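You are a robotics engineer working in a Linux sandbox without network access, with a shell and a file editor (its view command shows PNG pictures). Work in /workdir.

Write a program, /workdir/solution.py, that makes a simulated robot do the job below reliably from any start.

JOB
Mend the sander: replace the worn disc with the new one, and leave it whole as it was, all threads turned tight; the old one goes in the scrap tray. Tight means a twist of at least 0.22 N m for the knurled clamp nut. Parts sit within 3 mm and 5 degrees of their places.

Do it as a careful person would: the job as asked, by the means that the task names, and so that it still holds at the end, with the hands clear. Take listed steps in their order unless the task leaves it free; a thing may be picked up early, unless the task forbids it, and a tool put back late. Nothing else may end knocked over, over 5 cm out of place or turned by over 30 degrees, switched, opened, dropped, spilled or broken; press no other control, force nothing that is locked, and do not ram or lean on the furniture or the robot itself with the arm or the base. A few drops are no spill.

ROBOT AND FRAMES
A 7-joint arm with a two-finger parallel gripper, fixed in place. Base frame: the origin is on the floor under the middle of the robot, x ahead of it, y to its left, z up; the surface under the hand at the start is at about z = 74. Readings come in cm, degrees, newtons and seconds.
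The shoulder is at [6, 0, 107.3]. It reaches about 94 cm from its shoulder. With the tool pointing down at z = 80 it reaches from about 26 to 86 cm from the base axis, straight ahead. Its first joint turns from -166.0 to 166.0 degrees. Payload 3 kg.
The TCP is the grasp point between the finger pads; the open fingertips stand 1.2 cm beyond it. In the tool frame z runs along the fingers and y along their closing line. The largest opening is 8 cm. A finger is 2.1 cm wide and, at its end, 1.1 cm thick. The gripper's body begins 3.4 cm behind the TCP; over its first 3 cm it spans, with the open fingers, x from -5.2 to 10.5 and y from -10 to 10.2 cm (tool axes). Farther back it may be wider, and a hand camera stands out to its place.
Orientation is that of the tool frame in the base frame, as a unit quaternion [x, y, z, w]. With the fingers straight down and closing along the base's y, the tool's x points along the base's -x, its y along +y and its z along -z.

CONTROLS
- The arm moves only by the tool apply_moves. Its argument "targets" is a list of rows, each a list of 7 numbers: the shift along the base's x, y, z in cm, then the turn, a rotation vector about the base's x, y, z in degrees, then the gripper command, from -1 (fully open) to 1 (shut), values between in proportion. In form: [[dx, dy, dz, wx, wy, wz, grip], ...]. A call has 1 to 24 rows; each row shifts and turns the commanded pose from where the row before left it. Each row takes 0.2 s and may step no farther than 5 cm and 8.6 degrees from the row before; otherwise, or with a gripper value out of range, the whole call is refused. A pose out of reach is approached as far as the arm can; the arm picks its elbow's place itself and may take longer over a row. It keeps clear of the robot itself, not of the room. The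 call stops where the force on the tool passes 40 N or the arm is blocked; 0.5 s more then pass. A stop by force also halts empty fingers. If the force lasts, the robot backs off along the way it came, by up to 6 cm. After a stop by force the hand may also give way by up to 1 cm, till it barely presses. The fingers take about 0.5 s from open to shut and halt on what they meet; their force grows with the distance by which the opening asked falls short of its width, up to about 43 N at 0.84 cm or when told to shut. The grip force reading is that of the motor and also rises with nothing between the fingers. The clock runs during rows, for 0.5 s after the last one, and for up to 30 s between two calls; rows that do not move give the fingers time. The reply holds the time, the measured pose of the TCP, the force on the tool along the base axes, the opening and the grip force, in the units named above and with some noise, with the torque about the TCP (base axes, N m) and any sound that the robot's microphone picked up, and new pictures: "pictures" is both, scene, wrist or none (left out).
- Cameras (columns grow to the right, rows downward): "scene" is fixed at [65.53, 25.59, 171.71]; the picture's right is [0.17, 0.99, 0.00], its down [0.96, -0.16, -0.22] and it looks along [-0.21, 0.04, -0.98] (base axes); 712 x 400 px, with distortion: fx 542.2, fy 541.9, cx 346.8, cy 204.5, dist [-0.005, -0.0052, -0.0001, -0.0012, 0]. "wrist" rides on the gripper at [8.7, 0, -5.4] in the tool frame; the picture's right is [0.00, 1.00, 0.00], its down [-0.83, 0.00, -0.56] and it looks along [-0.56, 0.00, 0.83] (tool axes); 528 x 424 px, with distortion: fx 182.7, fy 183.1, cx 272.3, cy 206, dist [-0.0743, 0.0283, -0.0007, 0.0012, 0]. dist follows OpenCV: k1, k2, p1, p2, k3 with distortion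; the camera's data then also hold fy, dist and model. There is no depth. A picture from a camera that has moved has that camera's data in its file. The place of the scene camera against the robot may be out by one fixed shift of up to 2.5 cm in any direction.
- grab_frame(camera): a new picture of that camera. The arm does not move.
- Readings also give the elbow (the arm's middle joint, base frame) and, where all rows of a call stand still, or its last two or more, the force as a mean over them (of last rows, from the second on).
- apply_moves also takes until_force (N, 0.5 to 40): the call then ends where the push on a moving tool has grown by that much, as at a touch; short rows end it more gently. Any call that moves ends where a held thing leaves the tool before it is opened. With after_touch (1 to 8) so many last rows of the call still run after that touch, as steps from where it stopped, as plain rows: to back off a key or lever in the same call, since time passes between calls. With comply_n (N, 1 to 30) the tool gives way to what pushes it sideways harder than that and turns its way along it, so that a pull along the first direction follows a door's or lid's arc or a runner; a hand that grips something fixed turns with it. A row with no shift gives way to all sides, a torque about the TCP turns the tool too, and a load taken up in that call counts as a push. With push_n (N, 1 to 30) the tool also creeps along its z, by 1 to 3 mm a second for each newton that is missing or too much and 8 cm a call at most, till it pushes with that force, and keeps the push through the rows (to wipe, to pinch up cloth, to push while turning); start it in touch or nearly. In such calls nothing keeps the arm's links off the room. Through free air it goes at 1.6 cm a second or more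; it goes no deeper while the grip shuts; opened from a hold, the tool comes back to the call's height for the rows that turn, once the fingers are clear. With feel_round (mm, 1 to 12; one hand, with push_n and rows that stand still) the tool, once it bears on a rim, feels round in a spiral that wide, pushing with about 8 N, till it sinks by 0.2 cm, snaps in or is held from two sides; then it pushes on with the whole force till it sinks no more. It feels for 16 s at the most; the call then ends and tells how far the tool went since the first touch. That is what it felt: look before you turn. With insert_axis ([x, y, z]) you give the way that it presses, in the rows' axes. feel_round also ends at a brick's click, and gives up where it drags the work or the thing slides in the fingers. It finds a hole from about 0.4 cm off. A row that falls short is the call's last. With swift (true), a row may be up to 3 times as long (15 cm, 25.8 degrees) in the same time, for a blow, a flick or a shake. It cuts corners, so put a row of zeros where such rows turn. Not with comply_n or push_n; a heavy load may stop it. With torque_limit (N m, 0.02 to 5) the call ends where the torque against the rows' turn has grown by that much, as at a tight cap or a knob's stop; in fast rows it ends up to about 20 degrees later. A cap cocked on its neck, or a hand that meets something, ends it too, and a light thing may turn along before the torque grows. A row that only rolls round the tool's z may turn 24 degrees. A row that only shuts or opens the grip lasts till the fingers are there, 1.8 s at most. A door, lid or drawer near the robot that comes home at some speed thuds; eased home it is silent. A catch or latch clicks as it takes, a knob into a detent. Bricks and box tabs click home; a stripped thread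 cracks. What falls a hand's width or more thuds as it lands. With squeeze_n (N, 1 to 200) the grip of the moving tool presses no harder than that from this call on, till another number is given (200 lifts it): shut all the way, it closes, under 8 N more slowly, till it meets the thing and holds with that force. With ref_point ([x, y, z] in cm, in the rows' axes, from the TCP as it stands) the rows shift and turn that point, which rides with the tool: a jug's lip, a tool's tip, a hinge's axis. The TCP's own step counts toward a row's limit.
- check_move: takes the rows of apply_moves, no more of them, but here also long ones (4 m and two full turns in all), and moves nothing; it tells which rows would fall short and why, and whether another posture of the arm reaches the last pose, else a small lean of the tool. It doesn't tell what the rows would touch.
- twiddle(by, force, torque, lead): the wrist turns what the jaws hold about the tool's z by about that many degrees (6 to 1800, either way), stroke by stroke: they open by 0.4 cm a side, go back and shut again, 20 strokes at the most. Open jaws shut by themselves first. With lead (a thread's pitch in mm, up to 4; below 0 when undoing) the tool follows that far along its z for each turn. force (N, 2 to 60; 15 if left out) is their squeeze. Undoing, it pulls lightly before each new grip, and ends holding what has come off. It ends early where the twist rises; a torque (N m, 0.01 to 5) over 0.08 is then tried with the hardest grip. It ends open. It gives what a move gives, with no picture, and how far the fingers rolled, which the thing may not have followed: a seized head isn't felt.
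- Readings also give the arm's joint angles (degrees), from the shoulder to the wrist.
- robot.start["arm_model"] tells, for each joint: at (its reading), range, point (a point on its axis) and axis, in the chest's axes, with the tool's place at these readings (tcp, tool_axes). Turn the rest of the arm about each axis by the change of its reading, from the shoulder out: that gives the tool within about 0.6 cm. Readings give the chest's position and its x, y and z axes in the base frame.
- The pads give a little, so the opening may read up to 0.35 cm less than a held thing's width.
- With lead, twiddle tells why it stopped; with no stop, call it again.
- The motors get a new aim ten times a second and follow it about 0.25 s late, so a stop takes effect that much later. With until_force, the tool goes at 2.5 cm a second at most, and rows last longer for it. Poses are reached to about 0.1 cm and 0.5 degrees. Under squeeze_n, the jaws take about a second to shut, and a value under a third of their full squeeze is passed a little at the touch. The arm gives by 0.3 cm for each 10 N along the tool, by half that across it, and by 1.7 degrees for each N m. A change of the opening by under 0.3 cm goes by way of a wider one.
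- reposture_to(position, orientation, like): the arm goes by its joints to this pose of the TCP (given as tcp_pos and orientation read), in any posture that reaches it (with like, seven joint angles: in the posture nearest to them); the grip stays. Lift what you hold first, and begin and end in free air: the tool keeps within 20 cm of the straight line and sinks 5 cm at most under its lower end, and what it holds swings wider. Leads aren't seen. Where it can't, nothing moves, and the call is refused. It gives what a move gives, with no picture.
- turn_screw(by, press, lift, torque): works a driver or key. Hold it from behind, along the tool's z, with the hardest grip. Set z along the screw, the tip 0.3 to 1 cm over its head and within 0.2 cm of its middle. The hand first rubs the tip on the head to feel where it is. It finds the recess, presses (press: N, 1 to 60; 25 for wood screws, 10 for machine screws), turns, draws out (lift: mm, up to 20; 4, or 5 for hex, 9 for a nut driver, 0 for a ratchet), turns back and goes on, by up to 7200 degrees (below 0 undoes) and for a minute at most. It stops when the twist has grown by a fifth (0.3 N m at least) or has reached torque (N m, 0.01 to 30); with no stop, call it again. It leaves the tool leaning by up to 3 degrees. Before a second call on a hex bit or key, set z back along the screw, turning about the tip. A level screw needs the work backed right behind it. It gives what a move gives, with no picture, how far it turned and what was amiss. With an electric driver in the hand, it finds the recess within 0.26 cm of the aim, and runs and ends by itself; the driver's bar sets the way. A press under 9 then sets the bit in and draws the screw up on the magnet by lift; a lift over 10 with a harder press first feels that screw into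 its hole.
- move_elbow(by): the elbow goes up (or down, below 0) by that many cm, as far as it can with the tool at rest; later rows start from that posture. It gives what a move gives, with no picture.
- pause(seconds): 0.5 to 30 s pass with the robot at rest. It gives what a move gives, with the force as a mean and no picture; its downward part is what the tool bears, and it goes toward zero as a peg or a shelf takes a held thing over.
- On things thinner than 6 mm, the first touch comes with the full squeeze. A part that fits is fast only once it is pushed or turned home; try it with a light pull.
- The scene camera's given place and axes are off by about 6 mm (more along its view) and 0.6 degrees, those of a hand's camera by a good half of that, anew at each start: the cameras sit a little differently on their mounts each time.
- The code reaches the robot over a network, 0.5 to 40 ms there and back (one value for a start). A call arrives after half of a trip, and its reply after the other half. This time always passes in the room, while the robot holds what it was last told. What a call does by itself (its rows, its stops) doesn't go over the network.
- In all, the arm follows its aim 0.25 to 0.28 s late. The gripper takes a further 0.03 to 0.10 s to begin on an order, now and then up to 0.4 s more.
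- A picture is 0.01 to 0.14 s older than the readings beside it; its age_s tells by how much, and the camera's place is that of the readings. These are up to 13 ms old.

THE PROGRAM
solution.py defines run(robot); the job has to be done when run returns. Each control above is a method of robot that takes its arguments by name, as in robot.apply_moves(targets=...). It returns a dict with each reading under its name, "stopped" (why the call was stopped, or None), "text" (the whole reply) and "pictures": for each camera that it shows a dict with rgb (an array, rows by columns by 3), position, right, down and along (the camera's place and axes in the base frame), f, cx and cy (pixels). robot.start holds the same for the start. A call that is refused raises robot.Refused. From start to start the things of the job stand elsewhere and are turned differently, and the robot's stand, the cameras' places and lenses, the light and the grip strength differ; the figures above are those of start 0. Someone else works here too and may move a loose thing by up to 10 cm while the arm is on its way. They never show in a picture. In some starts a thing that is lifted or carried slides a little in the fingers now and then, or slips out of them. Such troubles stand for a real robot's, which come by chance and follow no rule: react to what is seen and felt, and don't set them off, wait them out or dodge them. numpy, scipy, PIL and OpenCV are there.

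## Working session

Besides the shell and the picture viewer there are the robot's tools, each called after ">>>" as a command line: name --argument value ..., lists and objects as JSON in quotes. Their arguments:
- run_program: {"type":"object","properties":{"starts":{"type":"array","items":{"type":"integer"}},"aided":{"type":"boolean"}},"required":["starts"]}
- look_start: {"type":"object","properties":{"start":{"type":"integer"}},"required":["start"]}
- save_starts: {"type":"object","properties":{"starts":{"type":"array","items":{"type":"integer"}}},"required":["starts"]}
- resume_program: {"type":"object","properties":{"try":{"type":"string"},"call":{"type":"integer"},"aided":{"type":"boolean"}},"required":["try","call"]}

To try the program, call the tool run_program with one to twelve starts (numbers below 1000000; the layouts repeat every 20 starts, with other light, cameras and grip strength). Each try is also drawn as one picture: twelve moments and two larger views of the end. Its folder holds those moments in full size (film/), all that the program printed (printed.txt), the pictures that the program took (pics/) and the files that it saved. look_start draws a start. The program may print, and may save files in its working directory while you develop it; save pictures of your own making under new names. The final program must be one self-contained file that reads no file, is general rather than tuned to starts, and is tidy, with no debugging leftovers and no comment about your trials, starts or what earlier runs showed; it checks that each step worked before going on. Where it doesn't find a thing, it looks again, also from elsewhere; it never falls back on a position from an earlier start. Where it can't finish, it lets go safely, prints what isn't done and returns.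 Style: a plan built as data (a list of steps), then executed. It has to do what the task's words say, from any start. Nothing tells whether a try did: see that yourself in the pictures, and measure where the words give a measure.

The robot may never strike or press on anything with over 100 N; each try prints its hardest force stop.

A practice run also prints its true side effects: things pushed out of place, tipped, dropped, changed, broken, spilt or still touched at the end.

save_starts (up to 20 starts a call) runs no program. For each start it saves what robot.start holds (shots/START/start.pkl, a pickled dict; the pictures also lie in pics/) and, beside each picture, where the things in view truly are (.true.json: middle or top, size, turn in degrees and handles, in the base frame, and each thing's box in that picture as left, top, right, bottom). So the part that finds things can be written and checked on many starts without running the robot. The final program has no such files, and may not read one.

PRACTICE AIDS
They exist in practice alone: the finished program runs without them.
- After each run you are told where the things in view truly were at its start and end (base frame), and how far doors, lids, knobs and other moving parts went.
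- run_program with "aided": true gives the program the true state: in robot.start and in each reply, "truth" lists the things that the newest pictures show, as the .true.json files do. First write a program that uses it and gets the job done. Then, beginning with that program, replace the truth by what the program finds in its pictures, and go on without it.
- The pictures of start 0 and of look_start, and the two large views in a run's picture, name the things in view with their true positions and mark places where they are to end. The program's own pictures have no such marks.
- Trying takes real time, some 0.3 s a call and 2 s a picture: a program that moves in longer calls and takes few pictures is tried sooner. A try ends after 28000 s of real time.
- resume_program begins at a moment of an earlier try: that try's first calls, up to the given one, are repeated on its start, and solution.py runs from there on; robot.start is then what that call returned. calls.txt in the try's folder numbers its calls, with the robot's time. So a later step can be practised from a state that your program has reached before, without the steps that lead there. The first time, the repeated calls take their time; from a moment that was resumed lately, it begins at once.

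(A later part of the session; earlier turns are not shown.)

```bash
cd /workdir/dev/src; cat 3_parts.py
```

```text
# ---------------------------------------------------------------- loose parts, lying any way up

def outline(view, middles, axes, radius, half_height, count=20):
    """Points on the outlines of many cylinders as a view sees them, and the way out of each."""
    sight = normalised(middles - view.origin)[:, None]
    radial, axes = spokes_round(axes, count), axes[:, None]
    outwards = normalised(np.cross(np.cross(axes, radial), sight))
    outwards *= np.sign(dot(outwards, radial))[..., None]
    return middles[:, None] + radius * radial + half_height * axes * np.sign(dot(outwards, axes))[..., None], outwards


def facing(view, middles, axes):
    return dot(axes, normalised(view.origin - middles))


class Part:
    """A round part of the job. Subclasses say how well pictures bear out a pose of it."""

    def __init__(self):
        self.pose = None      # where it is known to lie
        self.last_seen = None
        self.fallen = False

    def place(self, pose):
        self.pose, self.last_seen = pose, pose.foot + self.middle * pose.axis

    def score(self, views, evidence, middles, axes):
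        """The mean fit over the views, each counted by how much it can tell."""
        fits = np.array([self.fit(view, found, middles, axes) for view, found in zip(views, evidence)])
        weights = np.array([view.shows(middles) * self.legibility(facing(view, middles, axes)) for view in views])
        return (fits * weights).sum(axis=0) / np.maximum(weights.sum(axis=0), 0.4 * len(views))

    @staticmethod
    def legibility(turned):
        """How much a picture tells of the part, given how far its top is turned towards the camera."""
        return 1.0

    def search(self, views, others, near, half_width):
        """The likeliest pose near a place, in any attitude: (score, pose)."""
        evidence = [self.evidence(view, others) for view in views]
        places = np.array([grid(at_height(near, z), half_width, 0.5) for z in np.arange(BENCH + 1, NUT_TOP + 2)])
        hints = sum(view.sample(self.hint(view, found, view.scale(at_height(near, BENCH + 2))), places)
                    for view, found in zip(views, evidence))
        results = []
        for _ in range(self.guesses):
            guess = places[np.unravel_index(hints.argmax(), hints.shape)]
            hints[np.linalg.norm((places - guess) * [1, 1, 0.4], axis=-1) < 0.6 * self.radius + 0.5] = -np.inf
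            results.append(self.refine(views, evidence, guess))
        return max(results, key=lambda result: result[0])

    def refine(self, views, evidence, guess):
        """Breeds poses round a guess, keeping the best of each ever narrower generation."""
        random = np.random.default_rng(0)
        middles = np.tile(guess, (40, 1))
        axes = np.r_[np.tile(UP, (8, 1)), normalised(random.normal(size=(32, 3)))]
        for spread in np.geomspace(0.3, 0.012, 14):
            middles = np.r_[middles, np.repeat(middles, 12, axis=0)
                            + random.normal(size=(480, 3)) * spread * self.radius * [1, 1, 1.5]]
            axes = np.r_[axes, normalised(np.repeat(axes, 12, axis=0) + random.normal(size=(480, 3)) * spread * 1.2)
                         * random.choice([1, 1, 1, -1], size=(480, 1))]
            lowest = BENCH - 0.2 + self.radius * np.hypot(axes[:, 0], axes[:, 1]) + self.middle * abs(axes[:, 2])
            middles[:, 2] = np.maximum(middles[:, 2], lowest)
            scores = self.score(views, evidence, middles, axes)
            best = np.argsort(-scores)[:40]
            middles, axes = middles[best], axes[best]
        return scores.max(), Pose(middles[0] - self.middle * axes[0], axes[0])

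    def at_rest(self, pose):
        """A pose close to one in which the part rests on the bench is taken to be that one."""
        middle = pose.foot + self.middle * pose.axis
        for angle, height in ((0, self.middle), (90, self.radius), (180, self.height - self.middle)):
            if abs(tilt(pose.axis) - angle) < self.tilt_error and abs(middle[2] - BENCH - height) < 0.4:
                axis = np.cos(np.radians(angle)) * UP + np.sin(np.radians(angle)) * direction(bearing(pose.axis))
                return Pose(at_height(middle, BENCH + height) - self.middle * axis, axis)
        return pose

    def confirm(self, view, others):
        """The pose, shifted a little to where one picture shows it best; None if that shows it to be gone."""
        if self.legibility(facing(view, self.last_seen, self.pose.axis)) < 0.9:
            return self.pose
        middles = grid(self.last_seen, 1.2, 0.1).reshape(-1, 3)
        scores = self.score([view], [self.evidence(view, others)], middles, np.tile(self.pose.axis, (len(middles), 1)))
        if scores.max() < self.glimpse_score:
            return None
        return Pose(middles[scores >= scores.max() - 0.02].mean(axis=0) - self.middle * self.pose.axis, self.pose.axis)


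class Disc(Part):
    radius, height, middle = DISC_RADIUS, DISC_HEIGHT, PLATE_THICKNESS / 2
    grip_height, grip_width, opening = 2.75, 2 * HUB_RADIUS, 7.0
    guesses, glimpse_score, least_score, tilt_error = 3, 0.38, 0.45, 5

    def __init__(self, name, label_colour, rim_colour):
        super().__init__()
        self.name, self.label_colour, self.rim_colour = name, label_colour, rim_colour

    @staticmethod
    def surface(pose):
        return np.r_[cylinder(pose, DISC_RADIUS, (0, PLATE_THICKNESS)),
                     cylinder(pose, 3.6, (PLATE_THICKNESS,), 16), cylinder(pose, HUB_RADIUS, (DISC_HEIGHT,), 12)]

    def grasp(self, attitude, closing, backwards):
        """By the hub or, if the disc stands on edge, by the rim; None if neither suits the attitude."""
        foot, axis = self.pose
        skew = np.degrees(np.arcsin(min(abs(closing @ axis), 1)))
        if skew < 9 and backwards @ axis > 0.9:
            misfit = skew + 0.5 * np.degrees(np.arccos(min(backwards @ axis, 1)))
            return Grasp(foot + self.grip_height * axis, attitude, self.opening, self.grip_width, misfit)
        if skew > 62:
            rim = foot + self.middle * axis + 4.0 * normalised(backwards - (backwards @ axis) * axis)
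            return Grasp(rim, attitude, 4.0, PLATE_THICKNESS, 90 - skew)
        return None

    def circles(self):
        top = self.pose.foot[2] + DISC_HEIGHT
        return (self.label_colour, LABEL_OUTER, top, -1, False), (self.label_colour, LABEL_INNER, top, 1, False)

    def evidence(self, view, others):
        """For each pixel, whether it shows the disc and whether the label: 1 yes, -1 no, 0 can't tell."""
        colour = getattr(view, self.label_colour)
        taken = np.max([view.silhouette(points) for points in others], axis=0)
        body = np.maximum(colour, view.dark * (1 - taken)) - view.grey - 0.6 * view.red
        return cv2.GaussianBlur(body, (0, 0), 1.0), cv2.GaussianBlur(2 * colour - 1, (0, 0), 1.0)

    def hint(self, view, evidence, scale):
        body, label = np.maximum(evidence[0], 0), np.maximum(evidence[1], 0)
        return sum(cv2.GaussianBlur(image, (0, 0), 2 * scale) - cv2.GaussianBlur(image, (0, 0), 6 * scale)
                   for image in (body, label))

    def fit(self, view, evidence, middles, axes):
        body, label = evidence
        points, outwards = outline(view, middles, axes, DISC_RADIUS, self.middle)
        edge = (view.sample(body, points - 0.35 * outwards) - view.sample(body, points + 0.35 * outwards)).mean(axis=1) / 2
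        ring = spokes_round(axes, 10)
        plate = view.sample(body, middles[:, None] + 3.6 * ring).mean(axis=1)
        turned = facing(view, middles, axes)
        hub_top, underside = ((middles + (height - self.middle) * axes)[:, None] + 1.6 * ring for height in (DISC_HEIGHT, 0))
        stray_label = (turned < -0.3) * np.maximum(view.sample(label, underside), 0).mean(axis=1)
        hub = np.where(turned > 0.15, view.sample(label, hub_top).mean(axis=1),
                       0.7 * view.sample(body, hub_top).mean(axis=1) - 1.5 * stray_label)
        rim = view.sample(getattr(view, self.rim_colour), points - 0.6 * outwards).mean(axis=1)
        return (0.5 * edge + 0.25 * plate + 0.25 * hub) * (0.4 + 0.6 * ramp(rim, 0.1, 0.6))


class Nut(Part):
    name = "clamp nut"
    radius, height, middle = NUT_RADIUS, NUT_HEIGHT, NUT_HEIGHT / 2
    grip_height, grip_width, opening = 1.6, 2 * NUT_RADIUS, 5.6
    guesses, glimpse_score, least_score, tilt_error = 10, 0.40, 0.50, 18

    @staticmethod
    def surface(pose):
        return np.r_[cylinder(pose, COLLAR_RADIUS, (0,), 8), cylinder(pose, NUT_RADIUS, (COLLAR_HEIGHT, NUT_HEIGHT), 12)]

    def grasp(self, attitude, closing, backwards):
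        """Across the knurl, best from the side that lets the hand turn the nut farthest towards upright.

        The last resort is to close on it askew, which turns it square to the fingers one way or the other.
        """
        foot, axis = self.pose
        skew = np.degrees(np.arcsin(min(abs(closing @ axis), 1)))
        knurl = foot + (COLLAR_HEIGHT + NUT_HEIGHT) / 2 * axis
        tips = FINGERTIP * backwards[2] + 1.05 * np.hypot(*backwards[:2]) + 3.0 * abs(closing[2])
        z = max(foot[2] + self.grip_height * (axis[2] > 0.9), knurl[2] + 0.35, self.surface(self.pose)[:, 2].min() + tips + 0.25)
        if skew > 13:
            width, misfit = self.grip_width if skew < 45 else NUT_HEIGHT, 300 + min(skew, 90 - skew)
        else:
            laid = righted(attitude.rotation().inv().apply(axis), attitude.yaw)
            left_over = tilt((laid.rotation() * attitude.rotation().inv()).apply(axis))
            width, misfit = self.grip_width, 0.5 * skew + 1.5 * max(left_over, 25)
        return Grasp(at_height(knurl, z), attitude, self.opening, width, misfit + 20 * (z - knurl[2]))

    def circles(self):
        return (("light", NUT_BORE, self.pose.foot[2] + NUT_HEIGHT, 1, False),)

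    @staticmethod
    def legibility(turned):
        return 0.1 + 0.9 * ramp(abs(turned), 0.2, 0.45)

    def evidence(self, view, others):
        """The direction of the edge at each pixel, as a doubled angle, and the brightness."""
        shade = np.log(cv2.GaussianBlur(view.light, (0, 0), 0.9) + 0.05)
        down, right = np.gradient(shade)
        strength = right ** 2 + down ** 2 + 0.015 ** 2
        return np.dstack([right ** 2 - down ** 2, 2 * right * down]) / strength[..., None], shade

    def hint(self, view, evidence, scale):
        down, right = np.mgrid[-2.2 * scale:2.2 * scale, -2.2 * scale:2.2 * scale]
        distance = np.hypot(right, down) + 1e-6
        weight = ramp(distance, 2.2 * scale, 1.7 * scale) / (distance + 0.5 * scale) / distance ** 2 / scale
        roundness = (cv2.filter2D(evidence[0][..., 0], -1, weight * (right ** 2 - down ** 2))
                     + cv2.filter2D(evidence[0][..., 1], -1, weight * 2 * right * down))
        return roundness * cv2.GaussianBlur(view.grey, (0, 0), scale)

    @staticmethod
    def edge_fit(view, directions, points):
        """How well the picture's edges run along closed curves of points."""
        pixels = view.project(points)
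        right, down = np.moveaxis(normalised(np.roll(pixels, 1, axis=1) - np.roll(pixels, -1, axis=1)), -1, 0)
        seen = view.sample(directions, points)
        return seen[..., 0] * (down ** 2 - right ** 2) - seen[..., 1] * 2 * right * down

    def fit(self, view, evidence, middles, axes):
        directions, shade = evidence
        turned, ring = facing(view, middles, axes), spokes_round(axes, 16)
        top_shows = (turned > 0)[:, None, None]
        top, shoulder, foot = ((middles + (height - self.middle) * axes)[:, None] for height in (NUT_HEIGHT, COLLAR_HEIGHT, 0))
        near_side = ramp(dot(ring, normalised(view.origin - middles)[:, None]), 0.0, 0.2)
        front = self.edge_fit(view, directions, np.where(top_shows, top, shoulder) + NUT_RADIUS * ring).mean(axis=1)
        back = (self.edge_fit(view, directions, np.where(top_shows, shoulder, top) + NUT_RADIUS * ring) * near_side).mean(axis=1)
        face, few = np.where(top_shows, top, foot), ring[:, ::2]
        bore = self.edge_fit(view, directions, face + NUT_BORE * few).mean(axis=1)
        inner, outer = (view.sample(shade, face + radius * few) for radius in (0.9, 1.3))
        contrast = inner.min(axis=1) - view.sample(shade, face)[:, 0]
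        hole = ramp(abs(turned), 0.1, 0.4) * (0.2 * bore + 0.15 * ramp(contrast, 0.0, 0.2))
        stepped = ramp(abs(inner - outer).mean(axis=1), 0.02, 0.1)
        collar = self.edge_fit(view, directions, foot + COLLAR_RADIUS * ring)
        way_up = np.where(turned > 0, 0.6 * (1 - stepped), collar.mean(axis=1) * stepped)
        profile = 2 * (collar * near_side).mean(axis=1) * ramp(turned, 0.6, 0.4) * (turned > 0)
        grey = view.sample(view.grey, top + 1.1 * few).mean(axis=1)
        return (0.35 * front + 0.25 * back + hole + 0.25 * np.maximum(way_up, profile)) * (0.3 + 0.7 * grey)
```

```bash
cd /workdir/dev/src; cat 4_arm.py
```

```text
# ---------------------------------------------------------------- the arm

class Attitude(namedtuple("Attitude", "yaw pitch roll")):
    """The hand's attitude. Yaw is the way its back faces, away from its camera; pitch and roll lean it."""

    def rotation(self):
        return (Rotation.from_euler("z", self.yaw, degrees=True)
                * Rotation.from_rotvec([self.roll, self.pitch, 0], degrees=True) * POINTING_DOWN)

    def backwards(self):
        """The direction from the fingertips to the wrist."""
        return self.rotation().apply(-UP)


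def upright(yaw):
    return Attitude(yaw, 0.0, 0.0)


def righted(axis, yaw):
    """The attitude in which to lay down a held part, whose axis is given in the tool's frame.

    The hand leans if the part is held on edge or upside down, so that it falls over towards upright.
    """
    x, y, z = POINTING_DOWN.apply(axis)
    if z > 0.85:
        return upright(yaw)
    if abs(y) > 0.6:
        return Attitude(yaw, 0.0, 22.0 * np.sign(y))
    return Attitude(yaw, np.clip(-np.degrees(np.arctan2(x, z)), *PITCH_RANGE), 0.0)


def body_depth(axes):
    """How far the hand's body reaches below the TCP, given the tool's axes."""
    return -min(axes[2] @ (x, y, -3.4) for x in (-5.2, 10.5) for y in (-10.2, 10.2))


def box_distance(local, x, y, z):
    """The least distance of points in the tool's frame from a box, mirrored in y (below 0: inside it)."""
    gaps = np.stack([np.maximum(low - values, values - high) for values, (low, high)
                     in zip((local[..., 0], abs(local[..., 1]), local[..., 2]), (x, y, z))], axis=-1)
    return (np.linalg.norm(np.maximum(gaps, 0), axis=-1) + np.minimum(gaps.max(axis=-1), 0)).min(axis=-1)


def clearance(position, axes, opening, obstacles):
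    """The room that the hand's body and its fingers have from some points and from the bench."""
    local = (obstacles - position) @ axes
    half = opening / 2
    body = min(box_distance(local, (-5.2, 10.5), (-10.2, 10.2), (-25, -3.4)),
               3 * (position[2] - body_depth(axes) - BENCH) + 2)
    tips = np.array([[x, y, FINGERTIP] for x in (-1.05, 1.05) for y in (-half - 1.1, half + 1.1)])
    fingers = min(box_distance(local, (-1.05, 1.05), (-half, half + 1.3), (-0.6, FINGERTIP)),
                  box_distance(local, (-1.2, 1.2), (-half, half + 2.4), (-3.4, -0.6)),
                  position[2] + (tips @ axes[2]).min() - BENCH)
    return body, fingers


class Arm:
    """Moves the hand in straight lines and keeps watch over what it holds."""

    def __init__(self, robot):
        self.robot, self.reading = robot, robot.start
        self.shoulder = np.array(robot.start["chest position"]) + [6.0, 0.0, 0.0]
        self.datum = 0.0          # how much higher the work stands than the heights above say
        self.mount = np.zeros(6)  # the correction of the hand camera's place
        self.grip = -1.0
        self.held_width = None
        self.cramped = False      # whether a move has fallen short since the arm was last unwound

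    @property
    def position(self):
        return np.array(self.reading["tcp_pos"], float) - self.datum * UP

    @property
    def rotation(self):
        return Rotation.from_quat(self.reading["orientation"])

    @property
    def attitude(self):
        turn = self.rotation * POINTING_DOWN.inv()
        yaw = 2 * np.degrees(np.arctan2(*turn.as_quat()[2:]))
        roll, pitch, _ = (Rotation.from_euler("z", -yaw, degrees=True) * turn).as_rotvec(degrees=True)
        by_wrist = self.outward(self.position) - self.reading["joint angles"][6]
        return Attitude(yaw + 360 * round((by_wrist - yaw) / 360), pitch, roll)

    def outward(self, point):
        return bearing(point - self.shoulder)

    def yaws(self, point, step):
        return self.outward(point) + np.arange(YAW_RANGE[0], YAW_RANGE[1] + 1, step)

    def slack(self, position, backwards=UP):
        """How much the arm has to spare at a pose: in length, and between its wrist and the bench."""
        flange = position + WRIST_HEIGHT * backwards
        to_shoulder = self.shoulder - flange
        wrist = flange + WRIST_OFFSET * normalised(to_shoulder - (to_shoulder @ backwards) * backwards)
        return min(ARM_LENGTH - np.linalg.norm(wrist - self.shoulder), wrist[2] - BENCH - 10)

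    def reaches(self, position, backwards=UP):
        """Whether a pose is in easy reach. A hand that leaned far towards a near shoulder would flip the wrist."""
        lean = -np.degrees(np.arcsin(backwards @ direction(self.outward(position))))
        return self.slack(position, backwards) > 2 and lean < max(0.75 * (apart(position, self.shoulder) - 36), 1)

    def within_reach(self, position, backwards=UP):
        """A position above the work, drawn in or out as far as the arm needs it."""
        outward = direction(self.outward(position))
        position = position + outward * max(0.0, 27.0 - apart(position, self.shoulder))
        while self.slack(position, backwards) < 3 and apart(position, self.shoulder) > 40:
            position = position - outward
        return position

    def send(self, rows, **options):
        """Runs rows of shifts and turns; tells whether they were stopped."""
        targets = [[*map(float, row), self.grip] for row in rows]
        for first in range(0, len(targets), 24):
            self.reading = self.robot.apply_moves(targets=targets[first:first + 24], **options)
            if self.held_width and (self.reading["grip_width"] < 0.5 * self.held_width
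                                    or "held thing" in (self.reading["stopped"] or "")):
                self.held_width = None
                raise Setback("it slipped out of the fingers")
            if self.reading["stopped"]:
                return True
        return False

    def rows_to(self, position, attitude, step):
        start, shift = np.array(self.attitude), position - self.position
        change = np.array(attitude) - start
        count = int(max(np.linalg.norm(shift) / step, (abs(change[0]) + np.hypot(*change[1:])) / 8.0)) + 1
        rotations = [Attitude(*(start + change * i / count)).rotation() for i in range(count + 1)]
        return [[*shift / count, *(after * before.inv()).as_rotvec(degrees=True)]
                for before, after in zip(rotations, rotations[1:])]

    def approach(self, position, attitude, step=4.0):
        """Goes towards a pose through free air, as far as the arm can; tells whether it got there.

        A leaning hand is set upright for a wide turn, lest its wrist swing out of reach.
        """
        ends, poses = (self.attitude, attitude), [(position, attitude)] * 2
        if abs(ends[1].yaw - ends[0].yaw) > 30 and any(tilt(end.backwards()) > 5 for end in ends):
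            halfway = self.within_reach((self.position + position) / 2)
            poses = [(halfway, upright(end.yaw)) for end in ends] + poses
        for pose in poses:
            if self.send(self.rows_to(*pose, step) + [np.zeros(6)]):
                raise Setback("the hand met something on its way")
            if np.linalg.norm(self.position - position) < 0.8 and np.allclose(self.attitude, attitude, rtol=0, atol=3):
                return True
        self.cramped = True
        return False

    def move(self, position, attitude, step=4.0):
        if not self.approach(position, attitude, step):
            raise Setback("the arm fell short of its aim")

    def unwind(self):
        """Brings the raised arm back to its usual posture if its joints have strayed from that."""
        _, _, upper_arm, _, forearm, _, _ = self.reading["joint angles"]
        if self.cramped or abs(upper_arm) > 55 or abs(forearm) > 100:
            outward = float(self.outward(self.position))
            high = at_height(self.shoulder + 45 * direction(outward), TRAVEL + 19)
            self.approach(high, upright(self.attitude.yaw))
            self.cramped = False
            self.reading = self.robot.reposture_to(
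                position=high.tolist(), orientation=upright(outward + 45).rotation().as_quat().tolist(),
                like=[outward, -18, 0, 129, 0, 68, -45])

    def settle(self, position, attitude, tolerance=0.04):
        """Takes out the last millimetres of error."""
        for _ in range(5):
            if np.all(abs(self.position - position) <= (tolerance, tolerance, 2 * tolerance)):
                break
            self.send(self.rows_to(position, attitude, 1.0) + [np.zeros(6)] * 2)

    def feel(self, shift, force, step=0.15):
        """Shifts the hand gently until it meets that force; tells whether it did."""
        count = int(np.linalg.norm(shift) / step) + 1
        return self.send([[*shift / count, 0, 0, 0]] * count + [np.zeros(6)], until_force=force)

    def screw(self, angle, step, **options):
        """Turns about the vertical, anticlockwise from above, following the thread's lead."""
        count = int(np.ceil(abs(angle) / step))
        return self.send([[0, 0, LEAD * angle / 360 / count, 0, 0, angle / count]] * count + [np.zeros(6)], **options)

    def twist(self):
        """The torque about the vertical with the hand at rest, as a mean of several readings."""
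        readings = []
        for _ in range(4):
            self.send([np.zeros(6)])
            readings.append(self.reading["ft_torque"][2])
        return np.mean(readings)

    def open(self, width=WIDEST):
        self.held_width, self.grip = None, 1 - 2 * width / WIDEST
        self.send([np.zeros(6)] * 3)

    def shut(self, width):
        """Grips a thing of about that width."""
        self.grip = 1.0
        halted = all(self.send([np.zeros(6)] * 3) for _ in range(3))
        if halted or abs(self.reading["grip_width"] + 0.1 - width) > 0.45:
            raise Setback("the fingers did not close on it squarely")
        self.held_width = self.reading["grip_width"]

    def view(self, camera="wrist"):
        picture = self.robot.grab_frame(camera=camera)["pictures"][camera]
        if camera == "scene":
            return View(picture, self.datum)
        return View(picture, self.datum, self.mount, self.position + self.rotation.apply([1.05, 0, FINGERTIP]))
```

```bash
cd /workdir/dev/src; cat 5_job.py
```

```text
# ---------------------------------------------------------------- the job

Load = namedtuple("Load", "part pose square")  # the pose is in the tool's frame
Sighting = namedtuple("Sighting", "score pose middle views")


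class Job:
    def __init__(self, robot):
        self.arm = Arm(robot)
        self.survey = self.sander = self.tray = self.bare_bench = self.bench_outline = self.load = None
        self.random = np.random.default_rng(0)  # to vary a choice from one attempt to the next
        self.nut = Nut()
        self.worn = Disc("worn disc", label_colour="brown", rim_colour="brown")
        self.new = Disc("new disc", label_colour="green", rim_colour="dark")

    # ------------------------------------------------------------ what stands where

    def on_axis(self, z):
        return at_height(self.sander.centre, z)

    def sander_shapes(self):
        """The sander's dark parts, each as points of a convex body."""
        foot, heading = self.on_axis(BENCH), self.sander.heading
        return [cylinder(Pose(foot, UP), BODY_RADIUS, np.arange(1.0, 8.1)),
                cylinder(Pose(foot, UP), 2.6, (SEAT - BENCH,), 12),
                cylinder(Pose(foot + 4.5 * UP, direction(heading)), 1.0, np.arange(3.5, 7.6), 6),
                cylinder(Pose(foot + 8.0 * UP, direction(heading - 90)), 0.8, np.arange(3.0, 6.1), 6)]

    def others(self, part):
        return self.sander_shapes() + [other.surface(other.pose) for other in (self.nut, self.worn, self.new)
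                                       if other is not part and other.pose]

    def obstacles(self, part):
        side = 2 * BASE_HALF_WIDTH
        return np.concatenate(self.others(part) + [
            np.linspace(self.on_axis(SEAT), self.on_axis(SPINDLE_TIP), 5), rectangle(self.sander, side, side, BASE_TOP, 12),
            *(rectangle(self.tray, TRAY_WIDTH, TRAY_LENGTH, z, 16) for z in np.arange(TRAY_RIM, BENCH, -1.5))])

    def inland(self, point):
        """How far a point lies inside the edges of the bench."""
        return cv2.pointPolygonTest(self.bench_outline, (float(point[0]), float(point[1])), True)

    def on_spindle(self, pose):
        return apart(pose.foot, self.sander.centre) < 0.5 and tilt(pose.axis) < 12

    def in_tray(self, part):
        points = part.surface(part.pose)
        return outside(points, self.tray, TRAY_WIDTH, TRAY_LENGTH).max() < 0.8 and points[:, 2].max() < TRAY_RIM + 0.5

    # ------------------------------------------------------------ looking

    def rise(self, z=TRAVEL):
        """Draws the hand back along its fingers, gently at first, and then up to a height."""
        arm = self.arm
        attitude, way = arm.attitude, z - arm.position[2]
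        if way < 0.5:
            return
        backwards = attitude.backwards()
        goal = arm.position + min(way, 8.0) * backwards
        if all(arm.feel(min(z - arm.position[2], 3.0) * backwards, force=15, step=0.4) for _ in range(4)):
            raise Setback("the hand is caught on something")
        if tilt(backwards) > 5:
            arm.approach(goal, attitude, step=2.5)
        arm.move(arm.within_reach(at_height(goal, z), backwards), attitude, step=2.5)

    def stand_clear(self):
        self.rise()
        self.arm.unwind()

    def look_round(self, place, standpoints):
        """Pictures of a place from all sides."""
        arm, views = self.arm, []
        height, outward = TRAVEL + 5.4 - np.clip(place[2], BENCH + 3, NUT_TOP), arm.outward(place)
        for turn, slant in sorted(standpoints, reverse=bool(arm.attitude.yaw > outward + 45)):
            short = (height * np.tan(np.radians(slant)) - 8.7) * direction(outward + turn)
            self.stand_clear()
            arm.approach(arm.within_reach(at_height(place, TRAVEL) - short), upright(outward + turn))
            views.append(arm.view())
        return views

    def overview(self, place):
        self.stand_clear()
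        outward = self.arm.outward(place)
        self.arm.move(self.arm.within_reach(at_height(place, TRAVEL + 11) - 6 * direction(outward)), upright(outward))
        return self.arm.view()

    def sight(self, part, place):
        views = self.look_round(place, STANDPOINTS)
        score, pose = part.search(views, self.others(part), place, 18)
        middle = pose.foot + part.middle * pose.axis
        return Sighting(score * (self.inland(middle) > -6), pose, middle, views)

    def locate(self, part):
        """Looks for a part where it was last seen, then all over the bench round the sander.

        What is seen off to one side is looked at again, and has to show in the same place.
        """
        rings = [self.on_axis(BENCH) + radius * direction(self.sander.heading + np.arange(0, 360, 60)) for radius in (18, 38)]
        places = [place for ring in rings for place in sorted(ring, key=lambda point: apart(point, part.last_seen))
                  if self.inland(place) > -3]
        for place in [part.last_seen, self.on_axis(NUT_TOP), *places]:
            found = self.sight(part, place)
            if found.score >= part.glimpse_score and np.linalg.norm(found.middle - place) >= 6:
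                again = self.sight(part, found.middle)
                if again.score >= part.least_score or np.linalg.norm(again.middle - found.middle) > 1.5:
                    found = again
            if found.score >= part.least_score:
                self.tray, pose = fit_tray(found.views, self.tray.centre) or self.tray, found.pose
                return part.place(Pose(self.on_axis(pose.foot[2]), UP) if self.on_spindle(pose) else part.at_rest(pose))
        raise Impasse(f"the {part.name} is not to be seen")

    def look_again(self, part):
        view = self.arm.view()
        pose = part.confirm(view, self.others(part))
        if pose is None:
            part.pose = None
            raise Setback(f"the {part.name} is not where it was")
        if not self.on_spindle(part.pose):
            part.place(pose)
        return view

    # ------------------------------------------------------------ picking up and laying down

    def best_grasp(self, part):
        """Of the ways to grip a part as it lies, the one with room to spare and the least lean."""
        foot, axis = part.pose
        obstacles = self.obstacles(part)
        obstacles = obstacles[np.linalg.norm(np.cross(obstacles - foot, axis), axis=1) > 1.0]
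        leans = [(pitch, roll) for pitch in np.arange(PITCH_RANGE[0], 49, 8) for roll in np.arange(-24, 25, 8)]
        lowest = TRAY_RIM - 3.1 if self.in_tray(part) else BENCH  # keeps the hand's body above the rim
        best, best_merit = None, -np.inf
        for attitude in (Attitude(yaw, *lean) for yaw in self.arm.yaws(foot, 10) for lean in leans):
            axes = attitude.rotation().as_matrix()
            backwards = -axes[:, 2]
            grasp = part.grasp(attitude, axes[:, 1], backwards)
            if grasp is None or not all(self.arm.reaches(grasp.position + way * backwards, backwards) for way in (0, 14)):
                continue
            grasp.position[2] = max(grasp.position[2], lowest)
            body, fingers = clearance(grasp.position, axes, grasp.opening, obstacles)
            merit = (min(body, 2.5) + 3 * min(fingers, 0.25) - grasp.misfit / 8 - np.sqrt(tilt(backwards)) / 2.5
                     - abs(attitude.yaw - self.arm.outward(foot) - np.mean(YAW_RANGE)) / 300)
            if body > 0.2 and fingers > -0.2 and merit > best_merit:
                best, best_merit = grasp, merit
        if best is None:
            part.pose = None
            raise Impasse(f"the {part.name} lies so that the hand cannot grip it")
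        return best

    def turning_path(self, disc):
        """The poses by which to turn a disc over, from the side with the most room."""
        arm, obstacles, centre = self.arm, self.obstacles(disc), at_height(disc.pose.foot, BENCH)
        nearer = centre - direction(arm.outward(centre)) * max(apart(centre, arm.shoulder) - 70, 0)
        best, best_merit = None, -np.inf
        for yaw, side in ((yaw, side) for yaw in arm.yaws(centre, 10) for side in (-1, 1)):
            ahead = direction(yaw + side * 90)
            path = [(place + way * ahead + height * UP, Attitude(yaw, 0.0, side * roll))
                    for place, stage in ((centre, SCOOPING), (nearer, TIPPING)) for way, height, roll in stage]
            hand = min(min(clearance(point + 0.3 * UP, way.rotation().as_matrix(), WIDEST, obstacles)) for point, way in path)
            room = min(apart(obstacles, place + 3 * ahead).min() for place in (centre, nearer)) - DISC_RADIUS
            reach = min(arm.slack(point, way.backwards()) for point, way in path)
            merit = min(room, 2) + min(reach, 8) / 4 + min(self.inland(centre + 8 * ahead), 8) / 4 + self.random.random()
            if hand > 0.3 and merit > best_merit and all(arm.reaches(point, way.backwards()) for point, way in path):
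                best, best_merit = path, merit
        disc.pose = None
        if best is None:
            raise Impasse(f"there is no room to turn the {disc.name} over")
        return best

    def turn_over(self, disc):
        """Rights a disc that lies on its hub: one finger lifts its rim up to the other, and the hand rolls it over."""
        arm, path = self.arm, self.turning_path(disc)
        beside, attitude = path[0]
        self.stand_clear()
        arm.grip = -1.0
        arm.move(at_height(beside, TRAVEL), attitude)
        arm.move(beside + 3.5 * UP, attitude, step=2.5)
        arm.feel(-4.1 * UP, force=3)
        error = (arm.position[2] + 0.1 - beside[2]) * UP
        if error[2] > 0.5:
            raise Setback(f"the fingers met something beside the {disc.name}")
        for index, (point, attitude) in enumerate(path):
            if index == len(SCOOPING):
                arm.shut(PLATE_THICKNESS)
            if arm.send(arm.rows_to(point + error, attitude, 0.5) + [np.zeros(6)], until_force=8):
                raise Setback(f"the {disc.name} does not give way")
        arm.open()

    def pick_up(self, part):
        """Grips a part, looking twice more on the way to it in case it has been moved."""
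        arm = self.arm
        if part.pose is None:
            self.locate(part)
        if part is not self.nut and tilt(part.pose.axis) > UPSIDE_DOWN:
            self.turn_over(part)
            self.locate(part)
        if part is self.nut and self.on_spindle(part.pose):
            return self.unscrew()
        grasp = self.best_grasp(part)
        offset, backwards = grasp.position - part.pose.foot, grasp.attitude.backwards()
        self.stand_clear()
        arm.grip = 1 - 2 * grasp.opening / WIDEST
        above = grasp.position + min(10.0, max(TRAVEL - grasp.position[2], 7.0)) * backwards
        arm.move(at_height(above, max(above[2], TRAVEL)), grasp.attitude)
        views = [self.look_again(part)]
        arm.move(part.pose.foot + offset + 6.0 * backwards, grasp.attitude, step=3.0)
        views.append(self.look_again(part))
        level = tilt(part.pose.axis) == 0
        if level and not self.on_spindle(part.pose):
            part.place(Pose(fit_circles(views, part.pose.foot, part.circles())[0], UP))
        pose, part.pose = part.pose, None
        goal = pose.foot + offset
        arm.move(goal + 4.0 * backwards, grasp.attitude)
        if not arm.feel(goal + 0.2 * backwards - arm.position, force=4, step=0.4):
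            arm.settle(goal, grasp.attitude)
        elif np.linalg.norm(goal - arm.position) < 1.2:
            arm.feel(0.25 * backwards, force=8)
            level = False
        else:
            raise Setback(f"the fingers met something above the {part.name}")
        arm.shut(grasp.width)
        self.take_load(part, pose, square=level and tilt(backwards) < 1)

    def take_load(self, part, pose, square):
        in_tool = self.arm.rotation.inv().apply([pose.foot - self.arm.position, pose.axis])
        self.load, part.pose = Load(part, Pose(*in_tool), square), None

    def carried(self, attitude):
        """For the held part at an attitude: its middle from the TCP, and how far it hangs below the TCP."""
        part, pose = self.load.part, Pose(*attitude.rotation().apply(self.load.pose))
        return pose.foot + part.middle * pose.axis, -part.surface(pose)[:, 2].min()

    def carry_to(self, place, attitude):
        """Lifts the held part clear of the spindle and brings its middle over a place."""
        hang = max(max(self.carried(way)[1], body_depth(way.rotation().as_matrix()))
                   for way in (self.arm.attitude, upright(0), attitude))
        z = SPINDLE_TIP + 2.0 + hang
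        self.rise(z)
        self.arm.move(at_height(place - self.carried(attitude)[0], z), attitude, step=2.5)

    def lay_down(self, place, yaw, floor, rim):
        """Lowers the held part until it touches the floor or the hand is down at the rim, and lets go."""
        arm, (part, pose, _) = self.arm, self.load
        attitude = righted(pose.axis, yaw)
        middle, hang = self.carried(attitude)
        hand_limit = rim + body_depth(attitude.rotation().as_matrix())
        self.carry_to(place, attitude)
        arm.move(at_height(place - middle, max(max(floor + 3.5, rim + 0.5) + hang, hand_limit + 1)), attitude, step=2.5)
        lowest = max(floor + hang - 0.8, hand_limit)
        touched = arm.feel((lowest - arm.position[2]) * UP, force=3)
        if arm.position[2] > max(floor + hang, hand_limit) + MOST_SLIDE or not (touched or lowest == hand_limit):
            self.bare_bench = [spot for spot in self.bare_bench if apart(spot[0], place) > 9]
            raise Setback(f"the place for the {part.name} is not free")
        part.place(Pose(at_height(arm.position + middle, floor), UP))
        if attitude != upright(yaw):
            part.pose = None
        self.load = None
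        arm.open(part.opening)
        self.rise()

    def map_bare_bench(self, views):
        """Notes, for places round the sander, how far the bench is bare and unbroken about them."""
        places = grid(self.on_axis(BENCH), 40, 0.5)
        slopes = [np.hypot(*np.gradient(np.log(view.sample(view.light, places, np.nan) + 0.05))) for view in views]
        bare = np.sum([slope < 0.03 for slope in slopes], axis=0) > np.sum([slope >= 0.03 for slope in slopes], axis=0)
        room = cv2.distanceTransform(bare.astype(np.uint8), cv2.DIST_L2, 5) * 0.5
        labels = cv2.connectedComponents((room > 1.5).astype(np.uint8))[1]
        room[~np.isin(labels, labels[outside(places, self.sander, 2 * BASE_HALF_WIDTH, 2 * BASE_HALF_WIDTH) < 4])] = 0
        self.bench_outline = cv2.convexHull(places[room > 1.5][:, :2].astype(np.float32))
        self.bare_bench = list(zip(places[::4, ::4].reshape(-1, 3), room[::4, ::4].ravel()))

    def free_spot(self):
        """A bare patch for the held part, in easy reach, far from the edges and with room for the hand: (place, yaw)."""
        arm, (part, pose, _) = self.arm, self.load
        obstacles = self.obstacles(part)
        leaning = righted(pose.axis, 0) != upright(0)
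        best, best_merit = None, -np.inf
        for place, room in self.bare_bench:
            distance = apart(place, self.sander.centre)
            room = min(room, apart(obstacles, place).min()) - part.radius
            if room < 1.0 or distance > 30 or arm.slack(place + 2 * UP) < 3 or apart(place, arm.shoulder) < 32:
                continue
            margin = min(self.inland(place), arm.slack(place + 2 * UP) + 12, 25)
            for yaw in arm.yaws(place, 20):
                attitude = righted(pose.axis, yaw)
                position = place + self.carried(attitude)[1] * UP
                ways = [attitude, Attitude(yaw, PITCH_RANGE[0], 0.0)] if leaning else [attitude]
                body = min(clearance(position + UP, way.rotation().as_matrix(), WIDEST, obstacles)[0] for way in ways)
                merit = min(room, 7) + min(body, 3) + (margin - distance) / 2.5 - abs(yaw - arm.attitude.yaw) / 200
                if body > 1.5 and merit > best_merit and all(arm.reaches(position + back * way.backwards(), way.backwards())
                                                             for way in ways for back in (0, 10)):
                    best, best_merit = (place, yaw), merit
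        if best is None:
            raise Setback("there is no free spot on the bench")
        return best

    def yaw_at_tray(self):
        lowest = self.arm.outward(self.tray.centre) - 45
        return lowest + (self.tray.heading + 90 - lowest) % 180

    def put_away(self):
        """Lays the held part down: the worn disc in the tray, any other on the bench."""
        if self.load.part is not self.worn:
            return self.lay_down(*self.free_spot(), floor=BENCH, rim=BENCH)
        self.carry_to(self.tray.centre, righted(self.load.pose.axis, self.yaw_at_tray()))
        tray = fit_tray([self.arm.view()], self.tray.centre)
        if tray and apart(tray.centre, self.tray.centre) > 2:
            self.tray = tray
        self.lay_down(self.tray.centre, self.yaw_at_tray(), floor=TRAY_FLOOR, rim=TRAY_RIM + 1.0)
        self.worn.pose = None

    def grip_squarely(self, part):
        """Ends holding a part upright and in the middle of the fingers, laying it aside first if need be."""
        for _ in range(6):
            self.pick_up(part)
            if self.load.square:
                return
            self.put_away()
        raise Setback(f"the {part.name} cannot be gripped squarely")

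    def make_safe(self):
        """Empties the hand, without dropping anything, and lifts it clear."""
        arm = self.arm
        try:
            if self.load and arm.held_width:
                self.put_away()
        except (Setback, arm.robot.Refused):
            if self.load and arm.held_width:
                arm.feel((BENCH - arm.position[2]) * UP, force=3, step=0.4)
        finally:
            if self.load:
                self.load.part.last_seen, self.load.part.fallen = arm.position, True
            self.load = None
            arm.open(min(WIDEST, max(arm.reading["grip_width"] + 1.5, 3.0)))
            self.stand_clear()

    # ------------------------------------------------------------ the nut on its thread

    def touch_nut(self):
        """The height of the top of the nut on the spindle, felt with shut fingers."""
        arm = self.arm
        attitude = upright(np.clip(arm.attitude.yaw, *arm.yaws(self.sander.centre, 20)[[1, -2]]))
        if arm.held_width:
            arm.open(self.nut.opening)
        self.rise(NUT_TOP + FINGERTIP + 2.0)
        arm.move(self.on_axis(arm.position[2]), attitude)
        arm.grip = 1.0
        arm.move(self.on_axis(NUT_TOP + FINGERTIP + 2.0), attitude, step=1.0)
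        if not arm.feel(-3.5 * UP, force=2, step=0.1):
            self.nut.pose = None
            raise Setback("the nut is not to be felt on the spindle")
        top = arm.position[2] - FINGERTIP
        arm.move(arm.position + 1.5 * UP, attitude)
        return top

    def grip_on_spindle(self, top, turn):
        """Grips the nut, given the height of its top, with the wrist turned that far from the outward direction."""
        arm, goal = self.arm, self.on_axis(top - NUT_HEIGHT + NUT_GRIP_ON_SPINDLE)
        attitude = upright(arm.outward(goal) + turn)
        arm.open(self.nut.opening)
        if arm.position[2] > goal[2] + 0.5:
            arm.move(self.on_axis(arm.position[2]), attitude)
        arm.move(goal, attitude, step=1.0)
        arm.settle(goal, attitude, tolerance=0.08)
        arm.shut(self.nut.grip_width)

    def thread_holds(self):
        """Tries the gripped nut with a light pull."""
        return self.arm.feel(0.6 * UP, force=5)

    def unscrew(self):
        """Undoes the nut half a turn at a time until it comes away in the hand."""
        arm, top = self.arm, self.touch_nut()
        for _ in range(24):
            self.grip_on_spindle(top, -45)
            if arm.screw(180, 20, torque_limit=1.0):
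                raise Setback("the nut does not turn")
            top = min(top + LEAD / 2, SPINDLE_TIP + NUT_HEIGHT)
            if not self.thread_holds():
                return self.take_load(self.nut, Pose(arm.position - NUT_GRIP_ON_SPINDLE * UP, UP), square=True)
        raise Setback("the nut does not come off")

    def start_thread(self):
        """Sets the held nut on the spindle's tip and turns it until the thread has it."""
        arm = self.arm
        attitude = upright(arm.outward(self.sander.centre) + 135)
        self.carry_to(self.sander.centre, attitude)
        for _ in range(3):
            arm.move(self.on_axis(SPINDLE_TIP + self.nut.grip_height + 1.5), attitude)
            arm.settle(self.on_axis(arm.position[2]), attitude)
            if not arm.feel(-2.4 * UP, force=3, step=0.1):
                raise Setback("the nut missed the spindle")
            arm.screw(-180, 12, torque_limit=SNUG)
            if self.thread_holds():
                self.load = None
                return self.nut.place(Pose(self.on_axis(SPINDLE_TIP), UP))
        raise Setback("the thread does not take the nut")

    def run_down(self, top):
        """Turns the nut on half a turn at a time until it resists."""
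        for _ in range(24):
            self.grip_on_spindle(max(top, NUT_TOP), 135)
            if self.arm.screw(-180, 8, torque_limit=SNUG):
                return
            top -= LEAD / 2

    # ------------------------------------------------------------ the steps

    def find_the_sander(self):
        arm = self.arm
        for sweep in (None, 0, 40, 80, 40, 0, -40, -80):
            if sweep is not None:
                arm.move(at_height(arm.shoulder + 45 * direction(float(sweep)), TRAVEL + 19), upright(sweep))
            for camera in ("scene", "wrist"):
                score, place = match_rings(arm.view(camera), SANDER_PATTERN, arm.shoulder + [20, 0, 0], 80)
                if score < 0.3:
                    continue
                view = self.overview(place)
                score, place = match_rings(view, SANDER_PATTERN, place, 10)
                if score >= 0.3:
                    self.sander, self.survey = Fixture(place, 0.0), view
                    return
        raise Impasse("the sander is not to be seen")

    def measure_the_sander(self):
        """Finds the spindle's axis and height, and with them the hand camera's true place."""
        arm = self.arm
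        views = self.look_round(self.on_axis(NUT_TOP), STANDPOINTS[::2])
        matches = [match_rings(view, SANDER_PATTERN, self.sander.centre, 5) for view in views]
        if min(score for score, _ in matches) < 0.2:
            raise Setback("the sander does not show from all sides")
        self.sander = Fixture(np.mean([place for _, place in matches], axis=0), 0.0)
        arm.datum += self.touch_nut() - NUT_TOP
        views.append(self.survey)
        for view in views:
            view.datum = arm.datum
            view.remount(np.zeros(6))
        centre, arm.mount = fit_circles(views, self.sander.centre, SANDER_CIRCLES, calibrate=True)
        self.sander = Fixture(centre, sander_heading(views, centre))
        self.map_bare_bench(views)
        for turn in (45, -45):
            # The fixed nut draws the closing fingers on to its axis.
            self.grip_on_spindle(NUT_TOP, turn)
            closing = direction(arm.attitude.yaw + 90)
            centre = centre + closing * (closing @ (arm.position - centre))
        self.sander = Fixture(centre, self.sander.heading)
        self.nut.place(Pose(self.on_axis(NUT_SEAT), UP))
        self.worn.place(Pose(self.on_axis(SEAT), UP))
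        arm.open(self.nut.opening)

    def find_tray_and_disc(self):
        sides = self.sander.centre + 22 * direction(self.sander.heading + np.array([0, 180, 90, -90]))
        for side in [None, *sides]:
            view = self.survey if side is None else self.overview(side)
            self.tray = self.tray or fit_tray([view], self.sander.centre)
            score, place = match_rings(view, NEW_DISC_PATTERN, self.sander.centre, 45)
            if score > 0.5:
                self.new.place(Pose(at_height(place, BENCH), UP))
            if self.tray and self.new.pose:
                return
        raise Impasse("the new disc is not to be seen" if self.tray else "the scrap tray is not to be seen")

    def take_off_the_nut(self):
        self.pick_up(self.nut)
        self.put_away()

    def scrap_the_worn_disc(self):
        """Should the disc fall into the tray, it is taken up and set down again, provided that its hub is on top."""
        if self.worn.pose is None:
            self.locate(self.worn)
        if not self.in_tray(self.worn) or (self.worn.fallen and tilt(self.worn.pose.axis) < UPSIDE_DOWN):
            self.worn.fallen = False
            self.pick_up(self.worn)
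            self.put_away()
            self.locate(self.worn)
        if not self.in_tray(self.worn):
            raise Setback("the worn disc does not lie in the tray")

    def fit_the_new_disc(self):
        arm = self.arm
        self.grip_squarely(self.new)
        attitude = upright(np.clip(arm.attitude.yaw, *arm.yaws(self.sander.centre, 20)[[1, -2]]))
        self.carry_to(self.sander.centre, attitude)
        arm.settle(self.on_axis(arm.position[2]), attitude)
        seated = SEAT + self.new.grip_height
        arm.feel((seated - 0.6 - arm.position[2]) * UP, force=5, step=0.2)
        if arm.position[2] > seated + 0.3:
            arm.send([np.zeros(6)] * 6, push_n=8, feel_round=3)
        if arm.position[2] > seated + MOST_SLIDE:
            raise Setback("the new disc does not go over the spindle")
        self.load = None
        self.new.place(Pose(self.on_axis(SEAT), UP))
        arm.open()
        self.rise()
        centre, _ = fit_circles([self.look_again(self.new)], self.new.pose.foot, self.new.circles())
        if apart(centre, self.sander.centre) > 0.3:
            self.new.pose = None
            raise Setback("the new disc does not sit on its flange")

    def screw_on_the_nut(self):
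        self.grip_squarely(self.nut)
        self.start_thread()
        top = self.touch_nut()
        while top > NUT_TOP + 0.15:
            self.run_down(top)
            before, top = top, self.touch_nut()
            if top > before - LEAD / 2:
                raise Setback("the nut stopped before it was down on the disc")
        self.nut.place(Pose(self.on_axis(NUT_SEAT), UP))

    def tighten_the_nut(self):
        """Turns in small steps until the nut has twice withstood the twist with the hand at rest."""
        arm = self.arm
        idle, proofs = arm.twist(), 0
        self.grip_on_spindle(NUT_TOP, 160)
        for _ in range(150):
            if arm.screw(-1.5, 1.5):
                break
            proofs += arm.reading["ft_torque"][2] - idle >= TIGHT and arm.twist() - idle >= TIGHT
            if proofs == 2:
                return arm.open(self.nut.opening)
        raise Setback("the nut is not tight yet")

    def withdraw(self):
        score, _ = match_rings(self.overview(self.sander.centre), MENDED_PATTERN, self.sander.centre, 1)
        if score < 0.15:
            raise Setback("the new disc and the nut are not to be seen on the sander")


PLAN = [
    ("find the sander", Job.find_the_sander),
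    ("measure the sander", Job.measure_the_sander),
    ("find the scrap tray and the new disc", Job.find_tray_and_disc),
    ("take off the clamp nut and lay it on the bench", Job.take_off_the_nut),
    ("put the worn disc into the scrap tray", Job.scrap_the_worn_disc),
    ("fit the new disc", Job.fit_the_new_disc),
    ("screw the clamp nut on", Job.screw_on_the_nut),
    ("tighten the clamp nut", Job.tighten_the_nut),
    ("take the hand away and look the sander over", Job.withdraw),
]


def perform(job, title, action):
    """Tries one step until it has worked; tells whether it has."""
    attempts = ATTEMPTS
    while attempts > 0:
        try:
            action(job)
            return True
        except (Setback, job.arm.robot.Refused) as setback:
            print(f"While trying to {title}: {setback}.")
            attempts -= 4 if isinstance(setback, Impasse) else 1
        try:
            job.make_safe()
        except (Setback, job.arm.robot.Refused) as setback:
            print(f"While freeing the hand: {setback}.")
    return False


def run(robot):
    job = Job(robot)
    for index, (title, action) in enumerate(PLAN):
        if not perform(job, title, action):
            print("Not done: " + "; ".join(title for title, _ in PLAN[index:]) + ".")
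            return
    print("Done: the new disc is on, the nut is tight and the worn disc is in the scrap tray.")
```

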